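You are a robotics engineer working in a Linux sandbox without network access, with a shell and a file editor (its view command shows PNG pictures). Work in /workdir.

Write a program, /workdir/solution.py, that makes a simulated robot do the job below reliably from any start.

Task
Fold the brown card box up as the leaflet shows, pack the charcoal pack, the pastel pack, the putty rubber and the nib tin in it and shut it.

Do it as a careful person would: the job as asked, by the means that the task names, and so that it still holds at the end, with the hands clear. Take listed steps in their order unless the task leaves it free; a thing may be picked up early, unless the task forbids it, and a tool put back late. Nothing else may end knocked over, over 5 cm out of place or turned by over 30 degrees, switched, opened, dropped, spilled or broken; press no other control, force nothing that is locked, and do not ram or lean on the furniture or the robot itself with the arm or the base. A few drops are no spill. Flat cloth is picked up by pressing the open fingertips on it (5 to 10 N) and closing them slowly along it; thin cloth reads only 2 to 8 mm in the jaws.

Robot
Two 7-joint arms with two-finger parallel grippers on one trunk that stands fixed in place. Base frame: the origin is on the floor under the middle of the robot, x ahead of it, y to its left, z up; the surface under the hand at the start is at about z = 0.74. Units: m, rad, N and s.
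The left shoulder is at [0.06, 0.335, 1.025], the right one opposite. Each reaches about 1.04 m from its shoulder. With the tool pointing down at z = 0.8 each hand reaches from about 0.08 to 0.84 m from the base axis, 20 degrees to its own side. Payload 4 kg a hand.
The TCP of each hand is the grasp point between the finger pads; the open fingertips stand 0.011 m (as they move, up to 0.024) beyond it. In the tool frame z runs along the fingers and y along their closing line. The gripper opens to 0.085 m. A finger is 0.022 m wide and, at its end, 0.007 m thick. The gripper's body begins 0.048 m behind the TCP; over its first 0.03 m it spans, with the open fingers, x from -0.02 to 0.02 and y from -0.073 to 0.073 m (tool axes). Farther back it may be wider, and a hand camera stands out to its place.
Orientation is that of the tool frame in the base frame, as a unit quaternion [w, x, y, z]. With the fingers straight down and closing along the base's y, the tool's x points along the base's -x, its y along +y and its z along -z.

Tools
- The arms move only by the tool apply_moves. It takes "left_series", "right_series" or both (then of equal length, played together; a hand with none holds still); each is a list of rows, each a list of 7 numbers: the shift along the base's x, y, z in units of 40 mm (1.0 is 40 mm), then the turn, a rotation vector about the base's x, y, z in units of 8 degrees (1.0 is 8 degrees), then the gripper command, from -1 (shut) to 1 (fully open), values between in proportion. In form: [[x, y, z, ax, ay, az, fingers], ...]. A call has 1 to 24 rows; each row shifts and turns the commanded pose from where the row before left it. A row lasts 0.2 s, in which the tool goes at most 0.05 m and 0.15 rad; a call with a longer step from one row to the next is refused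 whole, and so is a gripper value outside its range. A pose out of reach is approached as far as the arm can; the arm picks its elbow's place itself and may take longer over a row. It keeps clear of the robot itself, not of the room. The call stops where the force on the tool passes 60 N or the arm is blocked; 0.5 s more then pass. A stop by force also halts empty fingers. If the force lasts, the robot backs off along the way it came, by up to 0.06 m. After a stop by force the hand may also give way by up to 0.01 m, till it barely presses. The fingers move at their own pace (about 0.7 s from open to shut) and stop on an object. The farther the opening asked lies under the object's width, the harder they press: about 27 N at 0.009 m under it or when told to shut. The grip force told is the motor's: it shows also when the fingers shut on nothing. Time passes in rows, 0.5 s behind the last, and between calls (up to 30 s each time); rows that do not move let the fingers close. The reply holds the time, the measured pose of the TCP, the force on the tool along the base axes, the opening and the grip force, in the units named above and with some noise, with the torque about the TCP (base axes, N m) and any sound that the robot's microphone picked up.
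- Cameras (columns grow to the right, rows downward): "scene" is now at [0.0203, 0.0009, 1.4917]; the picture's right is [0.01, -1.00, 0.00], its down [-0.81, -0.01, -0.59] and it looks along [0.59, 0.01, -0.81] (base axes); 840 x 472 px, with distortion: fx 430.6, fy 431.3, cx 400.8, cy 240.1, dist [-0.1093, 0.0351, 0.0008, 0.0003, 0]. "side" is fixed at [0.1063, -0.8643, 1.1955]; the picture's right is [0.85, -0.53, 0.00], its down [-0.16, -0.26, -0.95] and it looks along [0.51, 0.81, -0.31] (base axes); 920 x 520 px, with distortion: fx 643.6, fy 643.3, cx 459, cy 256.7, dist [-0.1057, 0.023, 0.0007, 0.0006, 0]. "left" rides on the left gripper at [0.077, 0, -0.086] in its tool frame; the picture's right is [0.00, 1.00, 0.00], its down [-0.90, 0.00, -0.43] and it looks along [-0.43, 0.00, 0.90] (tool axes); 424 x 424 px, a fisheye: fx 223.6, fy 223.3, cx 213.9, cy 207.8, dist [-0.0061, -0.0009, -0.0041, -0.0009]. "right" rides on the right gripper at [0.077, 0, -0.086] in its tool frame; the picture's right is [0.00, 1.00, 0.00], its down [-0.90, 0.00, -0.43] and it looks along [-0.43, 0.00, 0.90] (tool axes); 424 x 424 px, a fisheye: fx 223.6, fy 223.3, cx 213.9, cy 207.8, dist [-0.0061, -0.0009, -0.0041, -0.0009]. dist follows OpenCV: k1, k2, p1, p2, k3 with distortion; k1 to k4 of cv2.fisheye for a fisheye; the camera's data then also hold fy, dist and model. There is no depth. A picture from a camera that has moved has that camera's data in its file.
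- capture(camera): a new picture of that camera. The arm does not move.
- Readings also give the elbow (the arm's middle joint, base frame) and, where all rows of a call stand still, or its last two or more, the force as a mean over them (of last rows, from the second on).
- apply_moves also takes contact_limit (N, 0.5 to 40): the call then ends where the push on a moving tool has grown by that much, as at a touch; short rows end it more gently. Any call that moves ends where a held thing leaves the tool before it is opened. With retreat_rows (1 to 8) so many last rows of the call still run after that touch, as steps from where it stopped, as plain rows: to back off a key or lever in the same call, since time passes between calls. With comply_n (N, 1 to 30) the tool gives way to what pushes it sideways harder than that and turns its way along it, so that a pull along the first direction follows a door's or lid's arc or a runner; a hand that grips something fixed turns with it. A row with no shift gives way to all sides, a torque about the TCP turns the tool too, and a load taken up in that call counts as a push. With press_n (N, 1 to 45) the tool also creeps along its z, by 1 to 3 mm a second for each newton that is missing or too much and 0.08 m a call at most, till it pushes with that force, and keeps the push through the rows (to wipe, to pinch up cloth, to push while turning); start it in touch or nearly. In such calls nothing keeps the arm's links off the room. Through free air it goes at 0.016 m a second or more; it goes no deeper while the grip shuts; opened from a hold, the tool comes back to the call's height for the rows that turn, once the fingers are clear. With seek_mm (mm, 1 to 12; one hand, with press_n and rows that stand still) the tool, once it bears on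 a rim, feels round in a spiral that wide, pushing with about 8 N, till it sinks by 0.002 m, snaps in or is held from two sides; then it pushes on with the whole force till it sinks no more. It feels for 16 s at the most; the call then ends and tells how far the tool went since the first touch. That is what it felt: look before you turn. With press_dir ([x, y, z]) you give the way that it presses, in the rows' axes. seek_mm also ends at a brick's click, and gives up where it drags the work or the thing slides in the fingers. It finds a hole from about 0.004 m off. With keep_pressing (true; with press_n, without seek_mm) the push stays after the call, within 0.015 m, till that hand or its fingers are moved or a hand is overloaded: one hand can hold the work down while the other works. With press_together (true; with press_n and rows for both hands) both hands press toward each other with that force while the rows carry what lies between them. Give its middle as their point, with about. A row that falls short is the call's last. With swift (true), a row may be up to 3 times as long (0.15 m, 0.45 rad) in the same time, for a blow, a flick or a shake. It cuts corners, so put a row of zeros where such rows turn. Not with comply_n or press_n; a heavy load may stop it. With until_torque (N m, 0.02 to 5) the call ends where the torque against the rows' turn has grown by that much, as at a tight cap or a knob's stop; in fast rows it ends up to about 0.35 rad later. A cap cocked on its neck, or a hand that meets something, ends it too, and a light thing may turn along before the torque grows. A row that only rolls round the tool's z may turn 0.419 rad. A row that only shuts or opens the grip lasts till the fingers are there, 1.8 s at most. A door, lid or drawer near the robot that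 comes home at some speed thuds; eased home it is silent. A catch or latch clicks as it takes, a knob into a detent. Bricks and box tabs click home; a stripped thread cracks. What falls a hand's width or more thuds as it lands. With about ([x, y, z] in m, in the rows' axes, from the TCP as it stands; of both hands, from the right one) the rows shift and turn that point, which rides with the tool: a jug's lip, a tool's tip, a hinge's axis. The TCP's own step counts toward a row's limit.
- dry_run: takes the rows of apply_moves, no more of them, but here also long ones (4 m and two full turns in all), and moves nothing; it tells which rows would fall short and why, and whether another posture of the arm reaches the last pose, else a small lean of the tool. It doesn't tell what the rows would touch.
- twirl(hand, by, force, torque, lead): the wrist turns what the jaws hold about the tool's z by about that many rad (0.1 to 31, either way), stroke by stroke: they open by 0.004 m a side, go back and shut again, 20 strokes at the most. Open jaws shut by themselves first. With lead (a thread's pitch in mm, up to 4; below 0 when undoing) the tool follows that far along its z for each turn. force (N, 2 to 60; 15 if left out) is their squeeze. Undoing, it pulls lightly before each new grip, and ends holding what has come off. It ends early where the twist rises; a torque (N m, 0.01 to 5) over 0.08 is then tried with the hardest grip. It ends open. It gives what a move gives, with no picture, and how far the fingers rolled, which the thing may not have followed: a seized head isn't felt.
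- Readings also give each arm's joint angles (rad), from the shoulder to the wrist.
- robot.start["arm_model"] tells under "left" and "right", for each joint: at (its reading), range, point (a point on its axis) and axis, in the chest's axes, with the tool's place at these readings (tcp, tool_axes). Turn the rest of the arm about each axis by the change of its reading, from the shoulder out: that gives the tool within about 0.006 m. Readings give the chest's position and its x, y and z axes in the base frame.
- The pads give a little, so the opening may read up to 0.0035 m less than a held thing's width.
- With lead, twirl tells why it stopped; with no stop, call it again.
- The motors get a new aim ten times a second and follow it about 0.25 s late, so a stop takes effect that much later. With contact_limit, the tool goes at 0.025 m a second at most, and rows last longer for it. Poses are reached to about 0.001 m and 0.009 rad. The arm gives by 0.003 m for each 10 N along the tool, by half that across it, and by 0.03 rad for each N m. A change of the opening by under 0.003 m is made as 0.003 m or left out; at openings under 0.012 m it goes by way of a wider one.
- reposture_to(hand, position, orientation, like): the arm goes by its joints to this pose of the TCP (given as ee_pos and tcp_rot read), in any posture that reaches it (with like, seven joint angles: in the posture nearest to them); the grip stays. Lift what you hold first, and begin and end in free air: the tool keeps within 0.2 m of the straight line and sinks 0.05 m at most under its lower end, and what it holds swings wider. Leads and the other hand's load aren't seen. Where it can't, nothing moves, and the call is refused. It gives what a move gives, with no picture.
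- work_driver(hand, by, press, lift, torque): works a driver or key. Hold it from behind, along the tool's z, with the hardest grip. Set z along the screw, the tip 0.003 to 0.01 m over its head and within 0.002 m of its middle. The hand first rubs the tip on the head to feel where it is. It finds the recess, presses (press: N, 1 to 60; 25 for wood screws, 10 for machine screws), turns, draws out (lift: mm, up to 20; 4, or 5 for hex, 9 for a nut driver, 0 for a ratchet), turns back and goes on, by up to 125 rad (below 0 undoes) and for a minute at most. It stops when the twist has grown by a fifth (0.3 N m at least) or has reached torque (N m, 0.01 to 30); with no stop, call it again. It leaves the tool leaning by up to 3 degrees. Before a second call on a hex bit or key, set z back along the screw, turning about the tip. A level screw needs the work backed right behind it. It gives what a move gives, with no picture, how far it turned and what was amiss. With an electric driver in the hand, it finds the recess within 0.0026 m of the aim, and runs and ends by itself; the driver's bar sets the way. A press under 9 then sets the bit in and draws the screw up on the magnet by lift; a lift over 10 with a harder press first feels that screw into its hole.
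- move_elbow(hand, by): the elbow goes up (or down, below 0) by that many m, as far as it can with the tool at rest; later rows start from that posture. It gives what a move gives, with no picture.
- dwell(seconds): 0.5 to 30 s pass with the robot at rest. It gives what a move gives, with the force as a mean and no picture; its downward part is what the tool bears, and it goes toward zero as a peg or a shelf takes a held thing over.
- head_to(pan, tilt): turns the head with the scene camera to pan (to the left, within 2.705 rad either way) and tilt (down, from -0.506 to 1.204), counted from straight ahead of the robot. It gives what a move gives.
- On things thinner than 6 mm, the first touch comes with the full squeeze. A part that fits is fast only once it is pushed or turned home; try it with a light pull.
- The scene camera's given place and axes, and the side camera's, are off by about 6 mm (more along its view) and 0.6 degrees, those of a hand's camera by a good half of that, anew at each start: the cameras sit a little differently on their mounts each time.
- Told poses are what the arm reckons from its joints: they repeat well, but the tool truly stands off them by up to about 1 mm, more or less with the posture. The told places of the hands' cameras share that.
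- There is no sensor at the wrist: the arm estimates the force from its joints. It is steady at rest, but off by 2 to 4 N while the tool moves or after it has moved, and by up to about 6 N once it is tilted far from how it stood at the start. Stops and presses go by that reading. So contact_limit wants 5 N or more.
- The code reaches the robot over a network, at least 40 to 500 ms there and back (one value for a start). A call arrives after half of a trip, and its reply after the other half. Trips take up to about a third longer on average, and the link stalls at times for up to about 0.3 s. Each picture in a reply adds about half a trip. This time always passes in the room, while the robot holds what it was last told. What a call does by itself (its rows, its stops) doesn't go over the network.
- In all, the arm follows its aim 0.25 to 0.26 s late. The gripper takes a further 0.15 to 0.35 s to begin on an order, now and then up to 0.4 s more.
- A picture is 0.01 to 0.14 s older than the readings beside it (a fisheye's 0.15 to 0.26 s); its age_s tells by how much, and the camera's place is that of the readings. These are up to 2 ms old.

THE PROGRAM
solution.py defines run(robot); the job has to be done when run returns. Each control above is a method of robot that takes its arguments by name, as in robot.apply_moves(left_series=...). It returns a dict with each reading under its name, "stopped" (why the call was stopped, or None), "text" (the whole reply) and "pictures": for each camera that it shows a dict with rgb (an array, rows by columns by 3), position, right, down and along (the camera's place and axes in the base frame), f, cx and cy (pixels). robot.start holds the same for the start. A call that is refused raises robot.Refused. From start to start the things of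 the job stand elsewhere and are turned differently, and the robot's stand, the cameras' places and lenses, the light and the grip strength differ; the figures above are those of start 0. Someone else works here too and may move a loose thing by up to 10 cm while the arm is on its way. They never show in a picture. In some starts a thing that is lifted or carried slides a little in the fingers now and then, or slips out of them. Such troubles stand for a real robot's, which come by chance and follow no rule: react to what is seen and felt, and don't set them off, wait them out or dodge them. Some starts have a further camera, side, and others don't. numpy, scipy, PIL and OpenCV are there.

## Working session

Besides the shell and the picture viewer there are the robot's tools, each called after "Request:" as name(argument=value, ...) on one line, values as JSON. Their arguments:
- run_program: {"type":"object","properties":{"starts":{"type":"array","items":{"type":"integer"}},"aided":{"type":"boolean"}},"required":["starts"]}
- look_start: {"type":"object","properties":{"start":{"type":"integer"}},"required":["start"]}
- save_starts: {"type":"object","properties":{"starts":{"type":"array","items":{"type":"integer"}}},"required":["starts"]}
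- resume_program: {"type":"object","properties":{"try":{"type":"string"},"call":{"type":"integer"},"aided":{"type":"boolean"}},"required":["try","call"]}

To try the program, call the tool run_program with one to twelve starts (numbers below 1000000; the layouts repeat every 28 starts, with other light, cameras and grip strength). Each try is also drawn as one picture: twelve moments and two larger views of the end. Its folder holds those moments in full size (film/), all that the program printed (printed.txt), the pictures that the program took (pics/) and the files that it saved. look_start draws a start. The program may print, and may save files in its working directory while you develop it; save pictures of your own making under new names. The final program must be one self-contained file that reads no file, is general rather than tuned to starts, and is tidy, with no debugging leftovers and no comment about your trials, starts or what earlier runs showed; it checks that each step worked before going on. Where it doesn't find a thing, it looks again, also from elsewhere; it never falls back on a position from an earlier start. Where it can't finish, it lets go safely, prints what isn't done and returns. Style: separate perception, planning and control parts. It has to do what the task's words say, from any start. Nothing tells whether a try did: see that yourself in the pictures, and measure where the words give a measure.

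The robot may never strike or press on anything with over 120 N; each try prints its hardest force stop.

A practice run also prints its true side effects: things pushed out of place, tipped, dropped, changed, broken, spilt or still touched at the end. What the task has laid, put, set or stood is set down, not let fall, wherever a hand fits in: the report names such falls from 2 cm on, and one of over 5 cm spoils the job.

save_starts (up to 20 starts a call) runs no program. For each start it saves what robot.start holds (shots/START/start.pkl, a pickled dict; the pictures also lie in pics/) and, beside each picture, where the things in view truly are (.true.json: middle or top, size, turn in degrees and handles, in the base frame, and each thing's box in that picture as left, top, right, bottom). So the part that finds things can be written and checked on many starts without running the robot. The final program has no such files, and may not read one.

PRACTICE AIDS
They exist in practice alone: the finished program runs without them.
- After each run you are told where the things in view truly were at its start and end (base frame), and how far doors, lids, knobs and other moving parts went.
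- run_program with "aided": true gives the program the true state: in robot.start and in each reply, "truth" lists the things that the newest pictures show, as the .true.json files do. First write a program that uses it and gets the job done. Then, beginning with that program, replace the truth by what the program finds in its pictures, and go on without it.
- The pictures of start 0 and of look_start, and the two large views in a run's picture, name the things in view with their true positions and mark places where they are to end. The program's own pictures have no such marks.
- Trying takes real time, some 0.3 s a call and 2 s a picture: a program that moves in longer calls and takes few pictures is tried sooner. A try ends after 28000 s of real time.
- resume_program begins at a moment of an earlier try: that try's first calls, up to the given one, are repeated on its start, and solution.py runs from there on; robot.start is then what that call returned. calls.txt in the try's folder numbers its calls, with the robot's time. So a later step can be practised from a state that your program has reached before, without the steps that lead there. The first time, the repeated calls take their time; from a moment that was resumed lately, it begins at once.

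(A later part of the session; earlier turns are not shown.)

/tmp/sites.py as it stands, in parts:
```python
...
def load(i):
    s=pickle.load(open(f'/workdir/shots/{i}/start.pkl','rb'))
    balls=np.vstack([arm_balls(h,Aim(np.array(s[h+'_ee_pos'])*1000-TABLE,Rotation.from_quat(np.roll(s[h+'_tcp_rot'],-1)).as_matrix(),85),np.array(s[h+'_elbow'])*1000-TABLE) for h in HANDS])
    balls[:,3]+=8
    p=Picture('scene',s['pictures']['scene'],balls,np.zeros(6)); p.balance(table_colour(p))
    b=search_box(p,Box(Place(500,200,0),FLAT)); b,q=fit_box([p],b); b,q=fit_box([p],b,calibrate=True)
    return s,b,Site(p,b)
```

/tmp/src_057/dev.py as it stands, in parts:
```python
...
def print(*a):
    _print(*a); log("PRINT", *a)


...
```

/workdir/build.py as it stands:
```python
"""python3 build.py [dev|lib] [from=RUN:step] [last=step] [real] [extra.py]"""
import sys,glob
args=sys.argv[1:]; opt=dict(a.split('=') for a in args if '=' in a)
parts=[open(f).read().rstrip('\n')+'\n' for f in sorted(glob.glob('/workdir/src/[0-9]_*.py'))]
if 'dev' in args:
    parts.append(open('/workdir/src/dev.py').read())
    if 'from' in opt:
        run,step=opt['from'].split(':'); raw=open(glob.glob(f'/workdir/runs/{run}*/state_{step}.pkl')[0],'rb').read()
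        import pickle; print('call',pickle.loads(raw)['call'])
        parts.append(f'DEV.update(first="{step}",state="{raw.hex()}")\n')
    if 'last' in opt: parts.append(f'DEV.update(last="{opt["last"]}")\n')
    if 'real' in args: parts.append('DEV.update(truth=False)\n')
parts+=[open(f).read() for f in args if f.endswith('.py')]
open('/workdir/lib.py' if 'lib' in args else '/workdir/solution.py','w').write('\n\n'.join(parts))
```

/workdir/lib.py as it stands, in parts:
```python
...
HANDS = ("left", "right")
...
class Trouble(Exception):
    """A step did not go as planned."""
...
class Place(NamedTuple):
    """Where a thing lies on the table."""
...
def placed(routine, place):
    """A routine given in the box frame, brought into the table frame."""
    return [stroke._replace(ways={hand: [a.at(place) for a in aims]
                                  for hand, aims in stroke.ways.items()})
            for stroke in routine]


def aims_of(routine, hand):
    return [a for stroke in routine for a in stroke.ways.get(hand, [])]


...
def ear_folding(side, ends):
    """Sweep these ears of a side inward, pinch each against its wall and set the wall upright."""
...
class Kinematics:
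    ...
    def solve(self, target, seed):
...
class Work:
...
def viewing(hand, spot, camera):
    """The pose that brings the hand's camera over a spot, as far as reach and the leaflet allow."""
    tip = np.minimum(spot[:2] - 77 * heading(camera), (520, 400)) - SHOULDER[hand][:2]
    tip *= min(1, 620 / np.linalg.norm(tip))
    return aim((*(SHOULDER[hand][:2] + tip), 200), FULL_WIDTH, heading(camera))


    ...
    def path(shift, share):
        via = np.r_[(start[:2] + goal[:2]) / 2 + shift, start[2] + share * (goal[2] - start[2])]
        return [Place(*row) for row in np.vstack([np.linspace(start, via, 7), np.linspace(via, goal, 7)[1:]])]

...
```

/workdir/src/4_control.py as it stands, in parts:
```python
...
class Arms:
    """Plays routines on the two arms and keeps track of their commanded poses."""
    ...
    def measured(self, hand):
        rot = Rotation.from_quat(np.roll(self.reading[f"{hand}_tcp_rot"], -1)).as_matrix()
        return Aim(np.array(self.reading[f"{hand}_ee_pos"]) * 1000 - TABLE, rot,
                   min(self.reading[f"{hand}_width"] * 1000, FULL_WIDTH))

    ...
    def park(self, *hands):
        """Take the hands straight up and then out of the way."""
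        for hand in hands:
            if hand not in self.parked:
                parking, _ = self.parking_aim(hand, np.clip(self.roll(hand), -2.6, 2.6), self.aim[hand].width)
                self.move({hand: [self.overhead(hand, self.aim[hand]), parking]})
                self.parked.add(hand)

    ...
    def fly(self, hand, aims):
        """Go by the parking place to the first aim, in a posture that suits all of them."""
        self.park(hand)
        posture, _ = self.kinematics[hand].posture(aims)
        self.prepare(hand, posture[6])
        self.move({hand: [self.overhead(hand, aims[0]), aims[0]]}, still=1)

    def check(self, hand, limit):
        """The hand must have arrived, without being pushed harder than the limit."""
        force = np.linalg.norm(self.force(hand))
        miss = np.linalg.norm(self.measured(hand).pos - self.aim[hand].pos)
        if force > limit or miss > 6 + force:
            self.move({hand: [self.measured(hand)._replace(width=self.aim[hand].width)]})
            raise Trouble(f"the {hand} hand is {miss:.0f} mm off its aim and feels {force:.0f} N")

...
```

Request:
run_program(starts=[166,26,54], aided=true)

```text
start 166: the program ran to its end; ended at 476 s after 173 calls; force stops 0; side effects: none; picture: runs/062_start166/film.png
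truly, at the start (base frame, m): brown card box middle [0.541, 0.206, 0.741], turned -62.0 degrees; charcoal pack middle [0.406, -0.234, 0.757], turned -171.0 degrees; brown card box inside top [0.542, 0.206, 0.743], turned -62.0 degrees; pastel pack middle [0.4, -0.164, 0.757], turned -174.0 degrees; putty rubber middle [0.393, -0.094, 0.756], turned -176.0 degrees; nib tin middle [0.387, -0.025, 0.757], turned -175.0 degrees; brown card box left side middle [0.488, 0.308, 0.741], turned to 0.0 degrees (shut 90.0, open 0.0); brown card box left front ear middle [0.397, 0.26, 0.741], turned to -0.0 degrees (shut 90.0, open 0.0); brown card box front wall middle [0.452, 0.159, 0.741], turned to -0.0 degrees (shut 90.0, open 0.0); goods board middle [0.396, -0.126, 0.744], turned -175.0 degrees; brown card box wall top middle [0.428, 0.147, 0.741], turned to -0.0 degrees (shut 90.0, open 0.0); brown card box left back ear middle [0.576, 0.354, 0.741], turned to 0.0 degrees (shut 90.0, open 0.0); brown card box inner wall middle [0.405, 0.135, 0.741], turned to 0.0 degrees (shut 90.0, open 0.0); brown card box back wall middle [0.63, 0.252, 0.741], turned to -0.0 degrees (shut 90.0, open 0.0); brown card box right side middle [0.594, 0.104, 0.741], turned to 0.0 degrees (shut 90.0, open 0.0); brown card box right front ear middle [0.503, 0.056, 0.741], turned to -0.0 degrees (shut 90.0, open 0.0)
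truly, at the end (base frame, m): brown card box middle [0.455, 0.239, 0.742], turned -100.0 degrees; charcoal pack middle [0.406, -0.234, 0.757], turned -171.0 degrees; brown card box inside top [0.457, 0.239, 0.743], turned -100.0 degrees; pastel pack middle [0.4, -0.164, 0.757], turned -174.0 degrees; putty rubber middle [0.393, -0.094, 0.756], turned -176.0 degrees; nib tin middle [0.387, -0.025, 0.757], turned -175.0 degrees; brown card box left front ear middle [0.396, 0.314, 0.766], turned to 94.4 degrees (shut 90.0, open 0.0); brown card box left side middle [0.471, 0.331, 0.765], turned to 87.1 degrees (shut 90.0, open 0.0); brown card box left back ear middle [0.537, 0.292, 0.766], turned to 93.5 degrees (shut 90.0, open 0.0); brown card box front wall middle [0.356, 0.257, 0.742], turned to 0.0 degrees (shut 90.0, open 0.0); brown card box wall top middle [0.33, 0.262, 0.742], turned to 0.0 degrees (shut 90.0, open 0.0); brown card box inner wall middle [0.304, 0.266, 0.742], turned to -0.0 degrees (shut 90.0, open 0.0); brown card box right front ear middle [0.374, 0.189, 0.767], turned to 94.1 degrees (shut 90.0, open 0.0); goods board middle [0.396, -0.126, 0.744], turned -175.0 degrees; brown card box back wall middle [0.554, 0.222, 0.742], turned to -0.0 degrees (shut 90.0, open 0.0); brown card box right side middle [0.439, 0.148, 0.765], turned to 85.6 degrees (shut 90.0, open 0.0)
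truly, parts that move: brown card box left side turns from 90 (shut) to 0 (open) degrees: 0 at the start, 0 to 146.6 on the way, 87.1 at the end; brown card box left front ear turns from 90 (shut) to 0 (open) degrees: -0 at the start, -27.9 to 158.6 on the way, 94.4 at the end; brown card box front wall turns from 90 (shut) to 0 (open) degrees: -0 at the start, -0 to 0.1 on the way, 0 at the end; brown card box wall top turns from 90 (shut) to 0 (open) degrees: -0 at the start, -0 to -0 on the way, 0 at the end; brown card box left back ear turns from 90 (shut) to 0 (open) degrees: 0 at the start, -27.9 to 157.6 on the way, 93.5 at the end; brown card box inner wall turns from 90 (shut) to 0 (open) degrees: 0 at the start, 0 to 0 on the way, -0 at the end; brown card box back wall turns from 90 (shut) to 0 (open) degrees: -0 at the start, -0.2 to -0 on the way, -0 at the end; brown card box right side turns from 90 (shut) to 0 (open) degrees: 0 at the start, 0 to 144.3 on the way, 85.6 at the end
DONE 173 619

start 26: the program ran to its end; ended at 466 s after 176 calls; force stops 0; side effects: none; picture: runs/062_start26/film.png
truly, at the start (base frame, m): brown card box middle [0.541, 0.206, 0.741], turned -62.0 degrees; charcoal pack middle [0.406, -0.234, 0.757], turned -171.0 degrees; brown card box inside top [0.542, 0.206, 0.743], turned -62.0 degrees; pastel pack middle [0.4, -0.164, 0.757], turned -174.0 degrees; putty rubber middle [0.393, -0.094, 0.756], turned -176.0 degrees; nib tin middle [0.387, -0.025, 0.757], turned -175.0 degrees; brown card box front wall middle [0.452, 0.159, 0.741], turned to -0.0 degrees (shut 90.0, open 0.0); brown card box wall top middle [0.428, 0.147, 0.741], turned to -0.0 degrees (shut 90.0, open 0.0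); brown card box right side middle [0.594, 0.104, 0.741], turned to 0.0 degrees (shut 90.0, open 0.0); brown card box inner wall middle [0.405, 0.135, 0.741], turned to 0.0 degrees (shut 90.0, open 0.0); brown card box left side middle [0.488, 0.308, 0.741], turned to 0.0 degrees (shut 90.0, open 0.0); brown card box right front ear middle [0.503, 0.056, 0.741], turned to -0.0 degrees (shut 90.0, open 0.0); brown card box back wall middle [0.63, 0.252, 0.741], turned to -0.0 degrees (shut 90.0, open 0.0); brown card box left front ear middle [0.397, 0.26, 0.741], turned to -0.0 degrees (shut 90.0, open 0.0); brown card box right back ear middle [0.683, 0.15, 0.741], turned to 0.0 degrees (shut 90.0, open 0.0); brown card box left back ear middle [0.576, 0.354, 0.741], turned to 0.0 degrees (shut 90.0, open 0.0)
truly, at the end (base frame, m): brown card box middle [0.445, 0.238, 0.742], turned -100.0 degrees; charcoal pack middle [0.406, -0.234, 0.757], turned -171.0 degrees; brown card box inside top [0.447, 0.238, 0.743], turned -100.0 degrees; pastel pack middle [0.4, -0.164, 0.757], turned -174.0 degrees; putty rubber middle [0.393, -0.094, 0.756], turned -176.0 degrees; nib tin middle [0.387, -0.025, 0.757], turned -175.0 degrees; brown card box left front ear middle [0.387, 0.313, 0.767], turned to 96.2 degrees (shut 90.0, open 0.0); brown card box left side middle [0.461, 0.33, 0.765], turned to 85.7 degrees (shut 90.0, open 0.0); brown card box left back ear middle [0.527, 0.292, 0.767], turned to 93.6 degrees (shut 90.0, open 0.0); brown card box front wall middle [0.346, 0.255, 0.742], turned to 0.0 degrees (shut 90.0, open 0.0); brown card box wall top middle [0.32, 0.26, 0.742], turned to -0.0 degrees (shut 90.0, open 0.0); brown card box inner wall middle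 [0.294, 0.264, 0.742], turned to -0.0 degrees (shut 90.0, open 0.0); brown card box right front ear middle [0.364, 0.187, 0.767], turned to 94.5 degrees (shut 90.0, open 0.0); goods board middle [0.396, -0.126, 0.744], turned -175.0 degrees; brown card box back wall middle [0.544, 0.221, 0.742], turned to 0.0 degrees (shut 90.0, open 0.0); brown card box right side middle [0.429, 0.146, 0.765], turned to 85.8 degrees (shut 90.0, open 0.0)
truly, parts that move: brown card box front wall turns from 90 (shut) to 0 (open) degrees: -0 at the start, -0 to 0.2 on the way, 0 at the end; brown card box wall top turns from 90 (shut) to 0 (open) degrees: -0 at the start, -0 to -0 on the way, -0 at the end; brown card box right side turns from 90 (shut) to 0 (open) degrees: 0 at the start, 0 to 144.7 on the way, 85.8 at the end; brown card box inner wall turns from 90 (shut) to 0 (open) degrees: 0 at the start, 0 to 0 on the way, -0 at the end; brown card box left side turns from 90 (shut) to 0 (open) degrees: 0 at the start, 0 to 144.5 on the way, 85.7 at the end; brown card box right front ear turns from 90 (shut) to 0 (open) degrees: -0 at the start, -23.9 to 159.3 on the way, 94.5 at the end; brown card box back wall turns from 90 (shut) to 0 (open) degrees: -0 at the start, -0.4 to -0 on the way, 0 at the end; brown card box left front ear turns from 90 (shut) to 0 (open) degrees: -0 at the start, -23.4 to 161.4 on the way, 96.2 at the end
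DONE 176 607

start 54: the program ran to its end; ended at 447 s after 173 calls; force stops 0; side effects: none; picture: runs/062_start54/film.png
truly, at the start (base frame, m): brown card box middle [0.541, 0.206, 0.741], turned -62.0 degrees; charcoal pack middle [0.406, -0.234, 0.757], turned -171.0 degrees; brown card box inside top [0.542, 0.206, 0.743], turned -62.0 degrees; pastel pack middle [0.4, -0.164, 0.757], turned -174.0 degrees; putty rubber middle [0.393, -0.094, 0.756], turned -176.0 degrees; nib tin middle [0.387, -0.025, 0.757], turned -175.0 degrees; brown card box front wall middle [0.452, 0.159, 0.741], turned to -0.0 degrees (shut 90.0, open 0.0); brown card box left side middle [0.488, 0.308, 0.741], turned to 0.0 degrees (shut 90.0, open 0.0); brown card box wall top middle [0.428, 0.147, 0.741], turned to -0.0 degrees (shut 90.0, open 0.0); brown card box left front ear middle [0.397, 0.26, 0.741], turned to -0.0 degrees (shut 90.0, open 0.0); brown card box inner wall middle [0.405, 0.135, 0.741], turned to 0.0 degrees (shut 90.0, open 0.0); brown card box back wall middle [0.63, 0.252, 0.741], turned to -0.0 degrees (shut 90.0, open 0.0); brown card box right side middle [0.594, 0.104, 0.741], turned to 0.0 degrees (shut 90.0, open 0.0); goods board middle [0.396, -0.126, 0.744], turned -175.0 degrees; brown card box left back ear middle [0.576, 0.354, 0.741], turned to 0.0 degrees (shut 90.0, open 0.0); brown card box right front ear middle [0.503, 0.056, 0.741], turned to -0.0 degrees (shut 90.0, open 0.0)
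truly, at the end (base frame, m): brown card box middle [0.455, 0.238, 0.742], turned -99.0 degrees; charcoal pack middle [0.406, -0.234, 0.757], turned -171.0 degrees; brown card box inside top [0.457, 0.238, 0.743], turned -99.0 degrees; pastel pack middle [0.4, -0.164, 0.757], turned -174.0 degrees; putty rubber middle [0.393, -0.094, 0.756], turned -176.0 degrees; nib tin middle [0.387, -0.025, 0.757], turned -175.0 degrees; brown card box left front ear middle [0.395, 0.313, 0.766], turned to 94.0 degrees (shut 90.0, open 0.0); brown card box left side middle [0.47, 0.33, 0.765], turned to 87.1 degrees (shut 90.0, open 0.0); brown card box left back ear middle [0.536, 0.292, 0.766], turned to 93.8 degrees (shut 90.0, open 0.0); brown card box front wall middle [0.356, 0.255, 0.742], turned to 0.0 degrees (shut 90.0, open 0.0); brown card box wall top middle [0.329, 0.259, 0.742], turned to -0.0 degrees (shut 90.0, open 0.0); brown card box inner wall middle [0.303, 0.263, 0.742], turned to -0.0 degrees (shut 90.0, open 0.0); brown card box right front ear middle [0.375, 0.186, 0.767], turned to 96.1 degrees (shut 90.0, open 0.0); goods board middle [0.396, -0.126, 0.744], turned -175.0 degrees; brown card box back wall middle [0.554, 0.222, 0.742], turned to -0.0 degrees (shut 90.0, open 0.0); brown card box right side middle [0.44, 0.147, 0.765], turned to 86.0 degrees (shut 90.0, open 0.0)
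truly, parts that move: brown card box front wall turns from 90 (shut) to 0 (open) degrees: -0 at the start, -0 to 0.1 on the way, 0 at the end; brown card box left side turns from 90 (shut) to 0 (open) degrees: 0 at the start, 0 to 146.6 on the way, 87.1 at the end; brown card box wall top turns from 90 (shut) to 0 (open) degrees: -0 at the start, -0 to -0 on the way, -0 at the end; brown card box left front ear turns from 90 (shut) to 0 (open) degrees: -0 at the start, -27.9 to 158.2 on the way, 94 at the end; brown card box inner wall turns from 90 (shut) to 0 (open) degrees: 0 at the start, 0 to 0 on the way, -0 at the end; brown card box back wall turns from 90 (shut) to 0 (open) degrees: -0 at the start, -0.1 to -0 on the way, -0 at the end; brown card box right side turns from 90 (shut) to 0 (open) degrees: 0 at the start, 0 to 145 on the way, 86 at the end; brown card box left back ear turns from 90 (shut) to 0 (open) degrees: 0 at the start, -27.9 to 157.7 on the way, 93.8 at the end
DONE 173 598
```

```bash
cd /workdir; grep -h " rep " runs/062_start166/log.txt; cat > /tmp/p3.py <<'EOF'
np.set_printoptions(suppress=True, precision=2, linewidth=200)
def run(robot):
    arms = Arms(robot)
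    arms.parked = set(HANDS)
    real = Arms.call
    script = []
    def call(self, control, **a):
        if control == "reposture_to" and script and script.pop(0):
            print("  refused", round(a["like"][6], 2)); raise Trouble("refused")
        r = real(self, control, **a)
        h = a.get("hand") or ("left" if "left_series" in a else "right")
        print(" ", control, r["stopped"], np.array(self.reading[h + "_joint angles"]), self.measured(h).pos)
        return r
    Arms.call = call
    for hand, camera, faults in (("left", 180, [1, 1, 1, 1]), ("right", 180, [1, 0]), ("left", -90, [1, 1, 1, 0]), ("right", 90, [1] * 8)):
        script[:] = faults
        print(hand, camera, faults)
        try:
            arms.fly(hand, [viewing(hand, np.array([454., 239, 0]), camera)])
            arms.check(hand, 15)
        except Trouble as t:
            print("TROUBLE", t)
        arms.park(hand)
EOF
python3 build.py /tmp/p3.py
```

```text
   rep 5 left [1.89, -0.84, 1.33, 1.9, 0.81, 1.52, 2.01] 2.237
   rep 9 left [-1.22, 0.62, -1.54, 1.85, 0.65, 1.33, 2.24] 0.985
   rep 13 left [-1.23, 0.58, -1.51, 1.85, 0.61, 1.3, 0.9] -0.781
   rep 17 right [-1.02, 0.34, -1.26, 1.9, 0.36, 1.16, 2.56] 1.826
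   rep 21 right [-1.09, 0.47, -1.45, 1.9, 0.49, 1.22, 1.87] 0.329
   rep 25 right [-1.08, 0.45, -1.42, 1.9, 0.47, 1.21, 0.39] -1.265
   rep 30 right [-1.06, 0.41, -1.38, 1.9, 0.44, 1.19, -1.22] 0.142
   rep 36 left [-1.21, 0.56, -1.47, 1.84, 0.59, 1.29, -0.8] -0.88
   rep 51 left [-1.2, 0.51, -1.4, 1.84, 0.53, 1.25, -1.11] 2.145
   rep 55 left [-1.22, 0.65, -1.57, 1.84, 0.66, 1.35, 2.19] -1.209
   rep 67 left [-1.22, 0.64, -1.57, 1.85, 0.66, 1.34, -0.75] 2.289
   rep 71 left [-1.21, 0.62, -1.54, 1.84, 0.65, 1.33, 2.27] 2.072
   rep 77 right [-1.03, 0.48, -1.38, 1.95, 0.52, 1.16, 0.26] 1.356
   rep 92 left [-1.18, 0.48, -1.32, 1.88, 0.5, 1.19, 1.67] 2.289
   rep 96 right [-1.07, 0.49, -1.47, 1.9, 0.52, 1.24, 1.43] -0.33
   rep 102 left [-1.22, 0.62, -1.54, 1.84, 0.64, 1.33, 2.28] 2.652
   rep 131 left [-1.22, 0.57, -1.48, 1.84, 0.59, 1.3, 2.52] 2.302
   rep 135 left [-1.22, 0.62, -1.54, 1.85, 0.64, 1.32, 2.29] 2.08
   rep 141 right [-1.04, 0.45, -1.37, 1.91, 0.47, 1.19, -0.3] 1.602
   rep 170 left [-1.2, 0.48, -1.36, 1.86, 0.51, 1.21, 1.66] 2.305
```

Request:
resume_program(try="057_start166", call=131)

```text
start 166: the program ran to its end; ended at 413 s after 19 calls; force stops 0; side effects: none; picture: runs/063_start166/film.png
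truly, at the start (base frame, m): brown card box middle [0.541, 0.206, 0.741], turned -62.0 degrees; charcoal pack middle [0.406, -0.234, 0.757], turned -171.0 degrees; brown card box inside top [0.542, 0.206, 0.743], turned -62.0 degrees; pastel pack middle [0.4, -0.164, 0.757], turned -174.0 degrees; putty rubber middle [0.393, -0.094, 0.756], turned -176.0 degrees; nib tin middle [0.387, -0.025, 0.757], turned -175.0 degrees; brown card box left side middle [0.488, 0.308, 0.741], turned to 0.0 degrees (shut 90.0, open 0.0); brown card box left front ear middle [0.397, 0.26, 0.741], turned to -0.0 degrees (shut 90.0, open 0.0); brown card box front wall middle [0.452, 0.159, 0.741], turned to -0.0 degrees (shut 90.0, open 0.0); goods board middle [0.396, -0.126, 0.744], turned -175.0 degrees; brown card box wall top middle [0.428, 0.147, 0.741], turned to -0.0 degrees (shut 90.0, open 0.0); brown card box left back ear middle [0.576, 0.354, 0.741], turned to 0.0 degrees (shut 90.0, open 0.0); brown card box inner wall middle [0.405, 0.135, 0.741], turned to 0.0 degrees (shut 90.0, open 0.0); brown card box back wall middle [0.63, 0.252, 0.741], turned to -0.0 degrees (shut 90.0, open 0.0); brown card box right side middle [0.594, 0.104, 0.741], turned to 0.0 degrees (shut 90.0, open 0.0); brown card box right front ear middle [0.503, 0.056, 0.741], turned to -0.0 degrees (shut 90.0, open 0.0)
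truly, at the end (base frame, m): brown card box middle [0.454, 0.239, 0.742], turned -100.0 degrees; charcoal pack middle [0.406, -0.234, 0.757], turned -171.0 degrees; brown card box inside top [0.456, 0.239, 0.743], turned -100.0 degrees; pastel pack middle [0.4, -0.164, 0.757], turned -174.0 degrees; putty rubber middle [0.393, -0.094, 0.756], turned -176.0 degrees; nib tin middle [0.387, -0.025, 0.757], turned -175.0 degrees; brown card box left front ear middle [0.395, 0.313, 0.766], turned to 94.4 degrees (shut 90.0, open 0.0); brown card box left side middle [0.47, 0.33, 0.765], turned to 87.2 degrees (shut 90.0, open 0.0); brown card box left back ear middle [0.536, 0.292, 0.766], turned to 93.2 degrees (shut 90.0, open 0.0); brown card box front wall middle [0.355, 0.256, 0.741], turned to 0.0 degrees (shut 90.0, open 0.0); brown card box wall top middle [0.329, 0.26, 0.742], turned to 0.0 degrees (shut 90.0, open 0.0); brown card box inner wall middle [0.303, 0.264, 0.742], turned to 0.0 degrees (shut 90.0, open 0.0); goods board middle [0.396, -0.126, 0.744], turned -175.0 degrees; brown card box right front ear middle [0.337, 0.159, 0.765], turned to -10.5 degrees (shut 90.0, open 0.0); brown card box back wall middle [0.553, 0.222, 0.742], turned to -0.0 degrees (shut 90.0, open 0.0); brown card box right side middle [0.439, 0.147, 0.765], turned to 85.6 degrees (shut 90.0, open 0.0)
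truly, parts that move: brown card box left side turns from 90 (shut) to 0 (open) degrees: 0 at the start, 0 to 87.2 on the way, 87.2 at the end; brown card box left front ear turns from 90 (shut) to 0 (open) degrees: -0 at the start, -0 to 94.4 on the way, 94.4 at the end; brown card box front wall turns from 90 (shut) to 0 (open) degrees: -0 at the start, -0 to -0 on the way, 0 at the end; brown card box wall top turns from 90 (shut) to 0 (open) degrees: -0 at the start, -0 to -0 on the way, 0 at the end; brown card box left back ear turns from 90 (shut) to 0 (open) degrees: 0 at the start, 0 to 93.2 on the way, 93.2 at the end; brown card box inner wall turns from 90 (shut) to 0 (open) degrees: 0 at the start, 0 to 0 on the way, 0 at the end; brown card box back wall turns from 90 (shut) to 0 (open) degrees: -0 at the start, -0 to -0 on the way, -0 at the end; brown card box right side turns from 90 (shut) to 0 (open) degrees: 0 at the start, 0 to 85.6 on the way, 85.6 at the end
left 180 [1, 1, 1, 1]
  refused 2.31
  refused -0.39
  apply_moves None [-0.02  0.16  0.25  1.89 -0.05  1.1   0.41] [399.7 410.7 249.5]
  refused 2.31
  refused 1.05
  apply_moves None [-0.17  0.16  0.08  1.87 -0.02  1.11  1.81] [399.2 410.7 249.5]
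  reposture_to None [-1.22  0.64 -1.55  1.84  0.66  1.34  2.3 ] [400.2 409.5 250. ]
  apply_moves None [-0.48  0.83 -1.28  1.54  0.8   1.38  2.27] [520.2 238.7 209.3]
  apply_moves None [-1.22  0.62 -1.53  1.84  0.64  1.32  2.29] [400.2 409.8 249.9]
right 180 [1, 0]
  refused 1.81
  reposture_to None [-1.06  0.44 -1.41  1.89  0.47  1.21  0.46] [ 390.4 -339.4  250.1]
  reposture_to None [-1.08  0.46 -1.44  1.9   0.49  1.22  1.81] [ 390.2 -340.5  249.8]
  apply_moves None [ 0.55  1.01 -1.04  0.9   0.82  1.57  1.85] [447.1 148.6 209.6]
  apply_moves None [-1.07  0.47 -1.44  1.9   0.49  1.23  1.85] [ 389.5 -339.9  249.9]
left -90 [1, 1, 1, 0]
  refused 1.02
  refused 1.87
  apply_moves None [-1.21  0.53 -1.42  1.84  0.55  1.26  2.  ] [399.8 410.  250. ]
  refused 1.02
  reposture_to None [-1.22  0.63 -1.54  1.84  0.65  1.33  1.69] [399.9 409.6 249.5]
  reposture_to None [-1.22  0.62 -1.53  1.84  0.64  1.33  1.04] [399.8 409.6 250.1]
  apply_moves None [-0.79  0.68 -1.33  1.8   0.7   1.25  0.83] [453.6 315.4 209.8]
  apply_moves None [-1.23  0.57 -1.49  1.85  0.59  1.28  0.91] [399.5 410.5 250.2]
right 90 [1, 1, 1, 1, 1, 1, 1, 1]
  refused 0.24
  refused 1.31
  apply_moves None [-1.02  0.35 -1.28  1.9   0.37  1.16  1.45] [ 389.6 -339.7  249.7]
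  refused 0.24
  refused 1.04
  apply_moves None [-0.99  0.31 -1.2   1.9   0.32  1.15  1.25] [ 389.4 -339.8  250.2]
  refused 0.24
  refused 0.91
  apply_moves None [-0.96  0.29 -1.15  1.9   0.3   1.14  1.14] [ 389.7 -339.8  250.1]
  refused 0.24
  refused 0.84
  apply_moves None [-0.95  0.29 -1.13  1.9   0.28  1.14  1.08] [ 389.7 -339.8  249.9]
TROUBLE the right arm could not change its posture
  apply_moves None [-1.    0.32 -1.22  1.9   0.33  1.15  1.27] [ 390.2 -339.8  250.4]
```

```bash
cd /workdir; python3 build.py lib; grep -n "def ear_folding" -B2 -A42 src/3_planning.py; cat > /tmp/k1.py <<'EOF'
import pickle, numpy as np, sys
sys.path.insert(0,'/workdir')
from lib import *
np.set_printoptions(suppress=True, precision=2, linewidth=200)
s=pickle.load(open('/workdir/shots/166/start.pkl','rb'))
class R: start=s
a=Arms(R)
def options(k, aims):
    picks = np.unique(np.linspace(0, len(aims) - 1, 7).astype(int))
    out=[]
    for roll in (2.1, 0.0, -2.1):
        first, worst = k.solve(aims[0], np.array([-0.4, 0.8, -1.1, 1.5, 0.7, 1.3, roll]))
        joints=first
        for index in picks[1:]:
            joints, cost = k.solve(aims[index], joints); worst=max(worst,cost)
        out.append((first, round(worst,4)))
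    return out
for place in [Place(454,239,-100),Place(455,239,-100),Place(454,238,-99.5),Place(454,240,-100.5),Place(445,238,-100),Place(455,205,-90), Place(455,265,-100)]:
    r=placed(ear_folding("left",[1,-1]),place)
    aims=aims_of(r,"left")
    print(place, *options(a.kinematics["left"],aims))
EOF
python3 /tmp/k1.py
```

```text
113-
114-
115:def ear_folding(side, ends):
116-    """Sweep these ears of a side inward, pinch each against its wall and set the wall upright."""
117-    sign = SIGN[side]
118-
119-    def at(x, y, width, z=13, lean=(0, 0)):
120-        return aim((sign * x, y, z), width, (0, -1), lean, finger=(-sign, 0))
121-
122-    routine = []
123-    for end in ends:
124-        def ear(x, beyond, width, z=13, lean=(0, -8)):
125-            return at(x, end * (73.2 + beyond), width, z, np.multiply(lean, (sign, end)))
126-
127-        sweep = [ear(x, beyond, 0, 11, (18, 0)) for x, beyond in ((126, 35), (100, 35), (85, 33), (72, 25))]
128-        routine += [
129-            Stroke({side: [ear(126, 35, 0, 85, (18, 0))]}, step=40, fly=not routine),
130-            Stroke({side: sweep[:1]}, guard=True),
131-            Stroke({side: sweep[1:] + [ear(68, 15, 0, 11, (6, 3))]}, step=15, limit=11),
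132-            Stroke({side: [ear(53, 15, 34, lean=(3, 3))]}, still=3, limit=9),
133-            Stroke({side: [ear(64, 15, 50, lean=(0, 3))]}, step=4, still=2, limit=9),
134-            Stroke({side: [ear(62, 3, 50, lean=(0, -2)), ear(60, -15, 50), ear(62, -35, 50)]}, step=10),
135-            Stroke({side: [ear(71, -35, 22)]}, step=3, still=2, pause=8),
136-            Stroke({side: [ear(64, -18, 40), ear(58, -5, 48), ear(56, 22, 52)]}, step=5, limit=10),
137-            Stroke({side: [ear(56, 22, 52, 85)]}, step=15, limit=9)]
138-    return routine + [
139-        Stroke({side: [at(66, 0, 50, 85)]}, step=25, fly=not routine),
140-        Stroke({side: [at(66, 0, 50, 25), at(40, 0, 50, 25)]}, step=15, still=4),
141-        Stroke({side: [at(60, 0, 50, 25), at(60, 0, 50, 80)]}, step=15)]
142-
143-
144-def at_front(y, z, width, lean=0, finger=0, x=-45):
145-    """A pose of the right hand for the front wall, leaning out from the box by `lean`."""
146-    return aim((x, y, z), width, (-1, 0), (0, -lean), finger=(0, finger))
147-
148-
149-def front_curling():
150-    """Lift the end of the inner wall by friction, so that a finger fits under it."""
151-    def edge(out, z, lean=7):
152-        return at_front(-HALF_DEPTH - out, z, 60, lean, -1, x=0)
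153-
154-    arc = [edge(47 + 40 * cos(a), 47 * sin(a) - 2) for a in range(8, 73, 8)]
155-    return [Stroke({"right": [edge(109, 110)]}, fly=True),
156-            Stroke({"right": [edge(109, 10)]}, guard=True),
157-            Stroke({"right": [edge(109, -2), edge(87, -2)]}, step=8, still=1, limit=35),
Place(x=454, y=239, yaw=-100) (array([-0.76,  1.46, -1.74,  1.38,  1.21,  1.61,  2.65]), np.float64(0.0232)) (array([-0.76,  1.46, -1.74,  1.38,  1.21,  1.61,  2.65]), np.float64(0.0232)) (array([-0.25,  0.78, -0.07,  1.41, -0.27,  1.09, -2.62]), np.float64(0.0253))
Place(x=455, y=239, yaw=-100) (array([-0.76,  1.46, -1.74,  1.38,  1.21,  1.61,  2.65]), np.float64(0.023)) (array([-0.76,  1.46, -1.74,  1.38,  1.21,  1.61,  2.65]), np.float64(0.023)) (array([-0.25,  0.79, -0.07,  1.4 , -0.28,  1.09, -2.62]), np.float64(0.0254))
Place(x=454, y=238, yaw=-99.5) (array([-0.77,  1.46, -1.74,  1.39,  1.21,  1.61,  2.64]), np.float64(0.023)) (array([-0.77,  1.46, -1.74,  1.39,  1.21,  1.61,  2.64]), np.float64(0.023)) (array([-0.25,  0.78, -0.06,  1.41, -0.28,  1.08, -2.62]), np.float64(0.0257))
Place(x=454, y=240, yaw=-100.5) (array([-0.76,  1.46, -1.74,  1.37,  1.21,  1.62,  2.66]), np.float64(0.0234)) (array([-0.76,  1.46, -1.74,  1.37,  1.21,  1.62,  2.66]), np.float64(0.0234)) (array([-0.26,  0.79, -0.08,  1.4 , -0.27,  1.09, -2.62]), np.float64(0.0249))
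Place(x=445, y=238, yaw=-100) (array([-0.78,  1.46, -1.74,  1.42,  1.21,  1.61,  2.63]), np.float64(0.0254)) (array([-0.78,  1.46, -1.74,  1.42,  1.21,  1.61,  2.63]), np.float64(0.0254)) (array([-0.26,  0.77, -0.08,  1.44, -0.27,  1.07, -2.62]), np.float64(0.0252))
Place(x=455, y=205, yaw=-90) (array([-0.81,  1.12, -1.28,  1.54,  0.82,  1.16,  2.63]), np.float64(0.0338)) (array([-0.81,  1.12, -1.28,  1.54,  0.82,  1.16,  2.63]), np.float64(0.0338)) (array([-0.13,  0.71,  0.12,  1.57, -0.46,  1.  , -2.63]), np.float64(0.0417))
Place(x=455, y=265, yaw=-100) (array([-0.8 ,  1.47, -1.75,  1.35,  1.22,  1.64,  2.71]), np.float64(0.0274)) (array([-0.8 ,  1.47, -1.75,  1.35,  1.22,  1.64,  2.71]), np.float64(0.0274)) (array([-0.32,  0.8 , -0.12,  1.37, -0.23,  1.11, -2.62]), np.float64(0.0198))
```

```bash
cd /workdir; for s in 26 54; do grep -h " rep " runs/062_start$s/log.txt | tail -7; echo; done; echo "long repostures in unaided runs at ear step:"; for d in runs/045_* runs/054_* runs/056_* runs/057_*; do awk -v d=$d '{if($4=="reposture_to" && $2-p>13) printf "%s call %d %.1fs; ", d, $1, $2-p; p=$2} END{print ""}' $d/calls.txt; done | grep -v '^$' | cut -c1-220
```

```text
   rep 94 left [-1.2, 0.47, -1.35, 1.84, 0.48, 1.22, 1.69] 2.29
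   rep 98 right [-1.08, 0.48, -1.46, 1.91, 0.51, 1.22, 1.43] -0.36
   rep 104 left [-1.21, 0.62, -1.53, 1.84, 0.64, 1.33, 2.28] 2.629
   rep 133 left [-1.21, 0.57, -1.48, 1.84, 0.59, 1.3, 2.48] 2.298
   rep 137 left [-1.21, 0.63, -1.54, 1.84, 0.65, 1.34, 2.28] 2.088
   rep 143 right [-1.04, 0.42, -1.35, 1.92, 0.45, 1.17, -0.32] 1.579
   rep 173 left [-1.2, 0.46, -1.35, 1.85, 0.49, 1.22, 1.69] 2.3

   rep 92 left [-1.19, 0.48, -1.33, 1.88, 0.51, 1.18, 1.67] 2.29
   rep 96 right [-1.07, 0.49, -1.46, 1.89, 0.52, 1.24, 1.44] -0.324
   rep 102 left [-1.22, 0.62, -1.54, 1.85, 0.64, 1.33, 2.27] 2.649
   rep 131 left [-1.21, 0.57, -1.48, 1.84, 0.59, 1.29, 2.5] 2.305
   rep 135 left [-1.22, 0.62, -1.54, 1.85, 0.65, 1.33, 2.28] 2.077
   rep 141 right [-1.04, 0.44, -1.36, 1.91, 0.46, 1.18, -0.24] 1.614
   rep 170 left [-1.2, 0.48, -1.36, 1.86, 0.5, 1.21, 1.69] 2.308

long repostures in unaided runs at ear step:
runs/045_start114 call 274 13.3s; runs/045_start114 call 289 13.8s; 
runs/045_start115 call 246 13.2s; 
runs/045_start117 call 274 13.3s; runs/045_start117 call 289 13.8s; 
runs/045_start131 call 230 13.1s; runs/045_start131 call 276 13.3s; runs/045_start131 call 292 14.0s; 
runs/045_start132 call 36 13.2s; runs/045_start132 call 77 14.9s; runs/045_start132 call 92 13.4s; runs/045_start132 call 102 14.9s; runs/045_start132 call 274 13.1s; runs/045_start132 call 289 13.6s; 
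runs/045_start133 call 276 13.1s; runs/045_start133 call 291 13.6s; 
runs/045_start134 call 193 13.6s; runs/045_start134 call 276 13.2s; runs/045_start134 call 291 13.7s; 
runs/045_start135 call 176 14.5s; runs/045_start135 call 291 13.7s; 
runs/045_start136 call 104 14.8s; runs/045_start136 call 275 13.2s; runs/045_start136 call 291 13.6s; 
runs/045_start137 call 228 13.3s; runs/045_start137 call 232 13.8s; runs/045_start137 call 278 13.4s; runs/045_start137 call 294 14.0s; 
runs/045_start138 call 275 13.4s; runs/045_start138 call 290 14.0s; 
runs/045_start139 call 276 13.6s; runs/045_start139 call 292 14.2s; 
runs/054_start118 call 229 13.4s; runs/054_start118 call 290 13.7s; 
runs/054_start121 call 175 15.3s; runs/054_start121 call 188 13.3s; runs/054_start121 call 229 13.1s; runs/054_start121 call 291 14.7s; 
runs/054_start123 call 229 13.2s; runs/054_start123 call 275 13.1s; runs/054_start123 call 290 13.5s; 
runs/054_start124 call 290 13.9s; 
runs/054_start148 call 36 13.3s; runs/054_start148 call 193 13.8s; runs/054_start148 call 226 13.9s; runs/054_start148 call 230 13.5s; runs/054_start148 call 275 13.5s; runs/054_start148 call 290 14.1s; 
runs/054_start150 call 275 13.2s; runs/054_start150 call 290 13.9s; 
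runs/054_start153 call 275 13.3s; runs/054_start153 call 290 13.9s; 
runs/054_start154 call 230 13.4s; runs/054_start154 call 289 13.9s; 
runs/054_start155 call 231 13.9s; runs/054_start155 call 292 14.3s; 
runs/054_start156 call 193 13.1s; runs/054_start156 call 230 15.7s; runs/054_start156 call 275 13.3s; runs/054_start156 call 290 13.9s; 
runs/054_start157 call 230 13.2s; runs/054_start157 call 292 13.5s; runs/054_start157 call 314 13.3s; runs/054_start157 call 358 13.6s; runs/054_start157 call 386 13.5s; runs/054_start157 call 401 14.0s; 
runs/054_start158 call 230 13.2s; runs/054_start158 call 276 13.3s; runs/054_start158 call 291 13.7s; 
runs/056_start140 call 230 13.1s; runs/056_start140 call 275 13.3s; runs/056_start140 call 290 13.9s; 
runs/056_start141 call 52 13.4s; runs/056_start141 call 56 14.1s; runs/056_start141 call 104 15.3s; runs/056_start141 call 134 13.5s; runs/056_start141 call 233 13.4s; runs/056_start141 call 278 13.1s; runs/056_start141 
runs/056_start142 call 230 13.4s; runs/056_start142 call 290 13.5s; 
runs/056_start143 call 229 14.1s; runs/056_start143 call 274 13.4s; runs/056_start143 call 289 13.2s; 
runs/056_start144 call 228 13.9s; runs/056_start144 call 274 13.3s; runs/056_start144 call 289 13.9s; 
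runs/056_start145 call 176 15.5s; runs/056_start145 call 189 13.7s; runs/056_start145 call 230 13.5s; runs/056_start145 call 275 13.2s; runs/056_start145 call 290 13.7s; 
runs/056_start147 call 258 14.4s; runs/056_start147 call 304 13.3s; runs/056_start147 call 319 13.8s; 
runs/056_start151 call 274 13.5s; runs/056_start151 call 289 13.8s; 
runs/056_start159 call 230 13.7s; runs/056_start159 call 275 13.1s; 
runs/056_start160 call 78 14.8s; runs/056_start160 call 94 13.9s; runs/056_start160 call 104 14.8s; runs/056_start160 call 274 13.3s; runs/056_start160 call 289 13.8s; 
runs/056_start185 call 276 13.3s; runs/056_start185 call 291 13.7s; 
runs/056_start213 call 52 13.5s; runs/056_start213 call 177 15.4s; runs/056_start213 call 190 13.2s; runs/056_start213 call 277 13.5s; runs/056_start213 call 292 14.0s; runs/056_start213 call 302 13.9s; runs/056_start213
runs/057_start161 call 56 16.6s; runs/057_start161 call 232 13.6s; runs/057_start161 call 277 13.1s; runs/057_start161 call 292 13.7s; 
runs/057_start162 call 228 13.5s; runs/057_start162 call 232 15.6s; runs/057_start162 call 278 13.3s; runs/057_start162 call 294 13.8s; 
runs/057_start163 call 174 14.9s; runs/057_start163 call 228 13.5s; runs/057_start163 call 273 13.3s; runs/057_start163 call 288 13.8s; 
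runs/057_start164 call 104 15.0s; runs/057_start164 call 231 13.9s; runs/057_start164 call 276 13.3s; runs/057_start164 call 292 13.7s; 
runs/057_start165 call 225 13.2s; runs/057_start165 call 229 14.9s; runs/057_start165 call 275 13.3s; runs/057_start165 call 290 13.8s; 
runs/057_start166 call 103 14.8s; 
runs/057_start167 call 230 13.8s; runs/057_start167 call 275 13.2s; runs/057_start167 call 290 13.7s; 
runs/057_start168 call 229 13.7s; runs/057_start168 call 275 13.3s; runs/057_start168 call 290 13.7s; 
runs/057_start169 call 5 13.8s; runs/057_start169 call 55 14.2s; runs/057_start169 call 175 15.7s; runs/057_start169 call 230 13.9s; runs/057_start169 call 276 13.6s; runs/057_start169 call 291 14.1s; 
runs/057_start170 call 228 14.3s; runs/057_start170 call 274 13.6s; runs/057_start170 call 289 14.0s; 
runs/057_start171 call 174 14.8s; runs/057_start171 call 187 14.2s; runs/057_start171 call 224 13.2s; runs/057_start171 call 228 13.3s; runs/057_start171 call 274 13.4s; runs/057_start171 call 289 13.9s; 
runs/057_start241 call 51 13.1s; runs/057_start241 call 258 15.0s; runs/057_start241 call 304 13.6s; runs/057_start241 call 319 14.0s; 
```

```bash
cd /workdir; python3 build.py lib && python3 /tmp/t2.py 2>&1 | head -3; python3 build.py; diff old/solution_057.py solution.py; cp solution.py old/solution_064.py; rm -rf /tmp/src_064; cp -r src /tmp/src_064
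```

```text
undefined set()
unused ['run'] []
long [] 1990
1444a1445,1447
>     def roll(self, hand):
>         return self.reading[f"{hand}_joint angles"][6]
> 
1541,1542c1544
<                 roll = self.reading[f"{hand}_joint angles"][6]
<                 parking, _ = self.parking_aim(hand, np.clip(roll, -2.6, 2.6), self.aim[hand].width)
---
>                 parking, _ = self.parking_aim(hand, np.clip(self.roll(hand), -2.6, 2.6), self.aim[hand].width)
1545a1548,1570
>     def reposture(self, hand, roll):
>         """Bring the parked arm to its resting posture with that roll of the wrist; whether it got there."""
>         parking, joints = self.parking_aim(hand, roll, self.aim[hand].width)
>         goal = dict(hand=hand, position=((parking.pos + TABLE) / 1000).tolist(), like=joints.tolist(),
>                     orientation=np.roll(Rotation.from_matrix(parking.rot).as_quat(), 1).tolist())
>         try:
>             arrived = not self.call("reposture_to", **goal)["stopped"]
>         except Trouble:
>             return False
>         if arrived:
>             self.aim[hand] = parking
>         return arrived
> 
>     def prepare(self, hand, roll):
>         """The same, in parts if it does not go at once; a part that fails too is turned by rows."""
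>         for _ in range(4):
>             if self.reposture(hand, roll):
>                 return
>             part = self.roll(hand) + (roll - self.roll(hand)) / 3
>             if not self.reposture(hand, part):
>                 self.move({hand: [self.parking_aim(hand, part, self.aim[hand].width)[0]]})
>         raise Trouble(f"the {hand} arm could not change its posture")
> 
1550,1555c1575
<         parking, joints = self.parking_aim(hand, posture[6], self.aim[hand].width)
<         goal = dict(hand=hand, position=((parking.pos + TABLE) / 1000).tolist(), like=joints.tolist(),
<                     orientation=np.roll(Rotation.from_matrix(parking.rot).as_quat(), 1).tolist())
<         if all(self.call("reposture_to", **goal)["stopped"] for _ in range(3)):
<             raise Trouble(f"the {hand} arm could not change its posture")
<         self.aim[hand] = parking
---
>         self.prepare(hand, posture[6])
```

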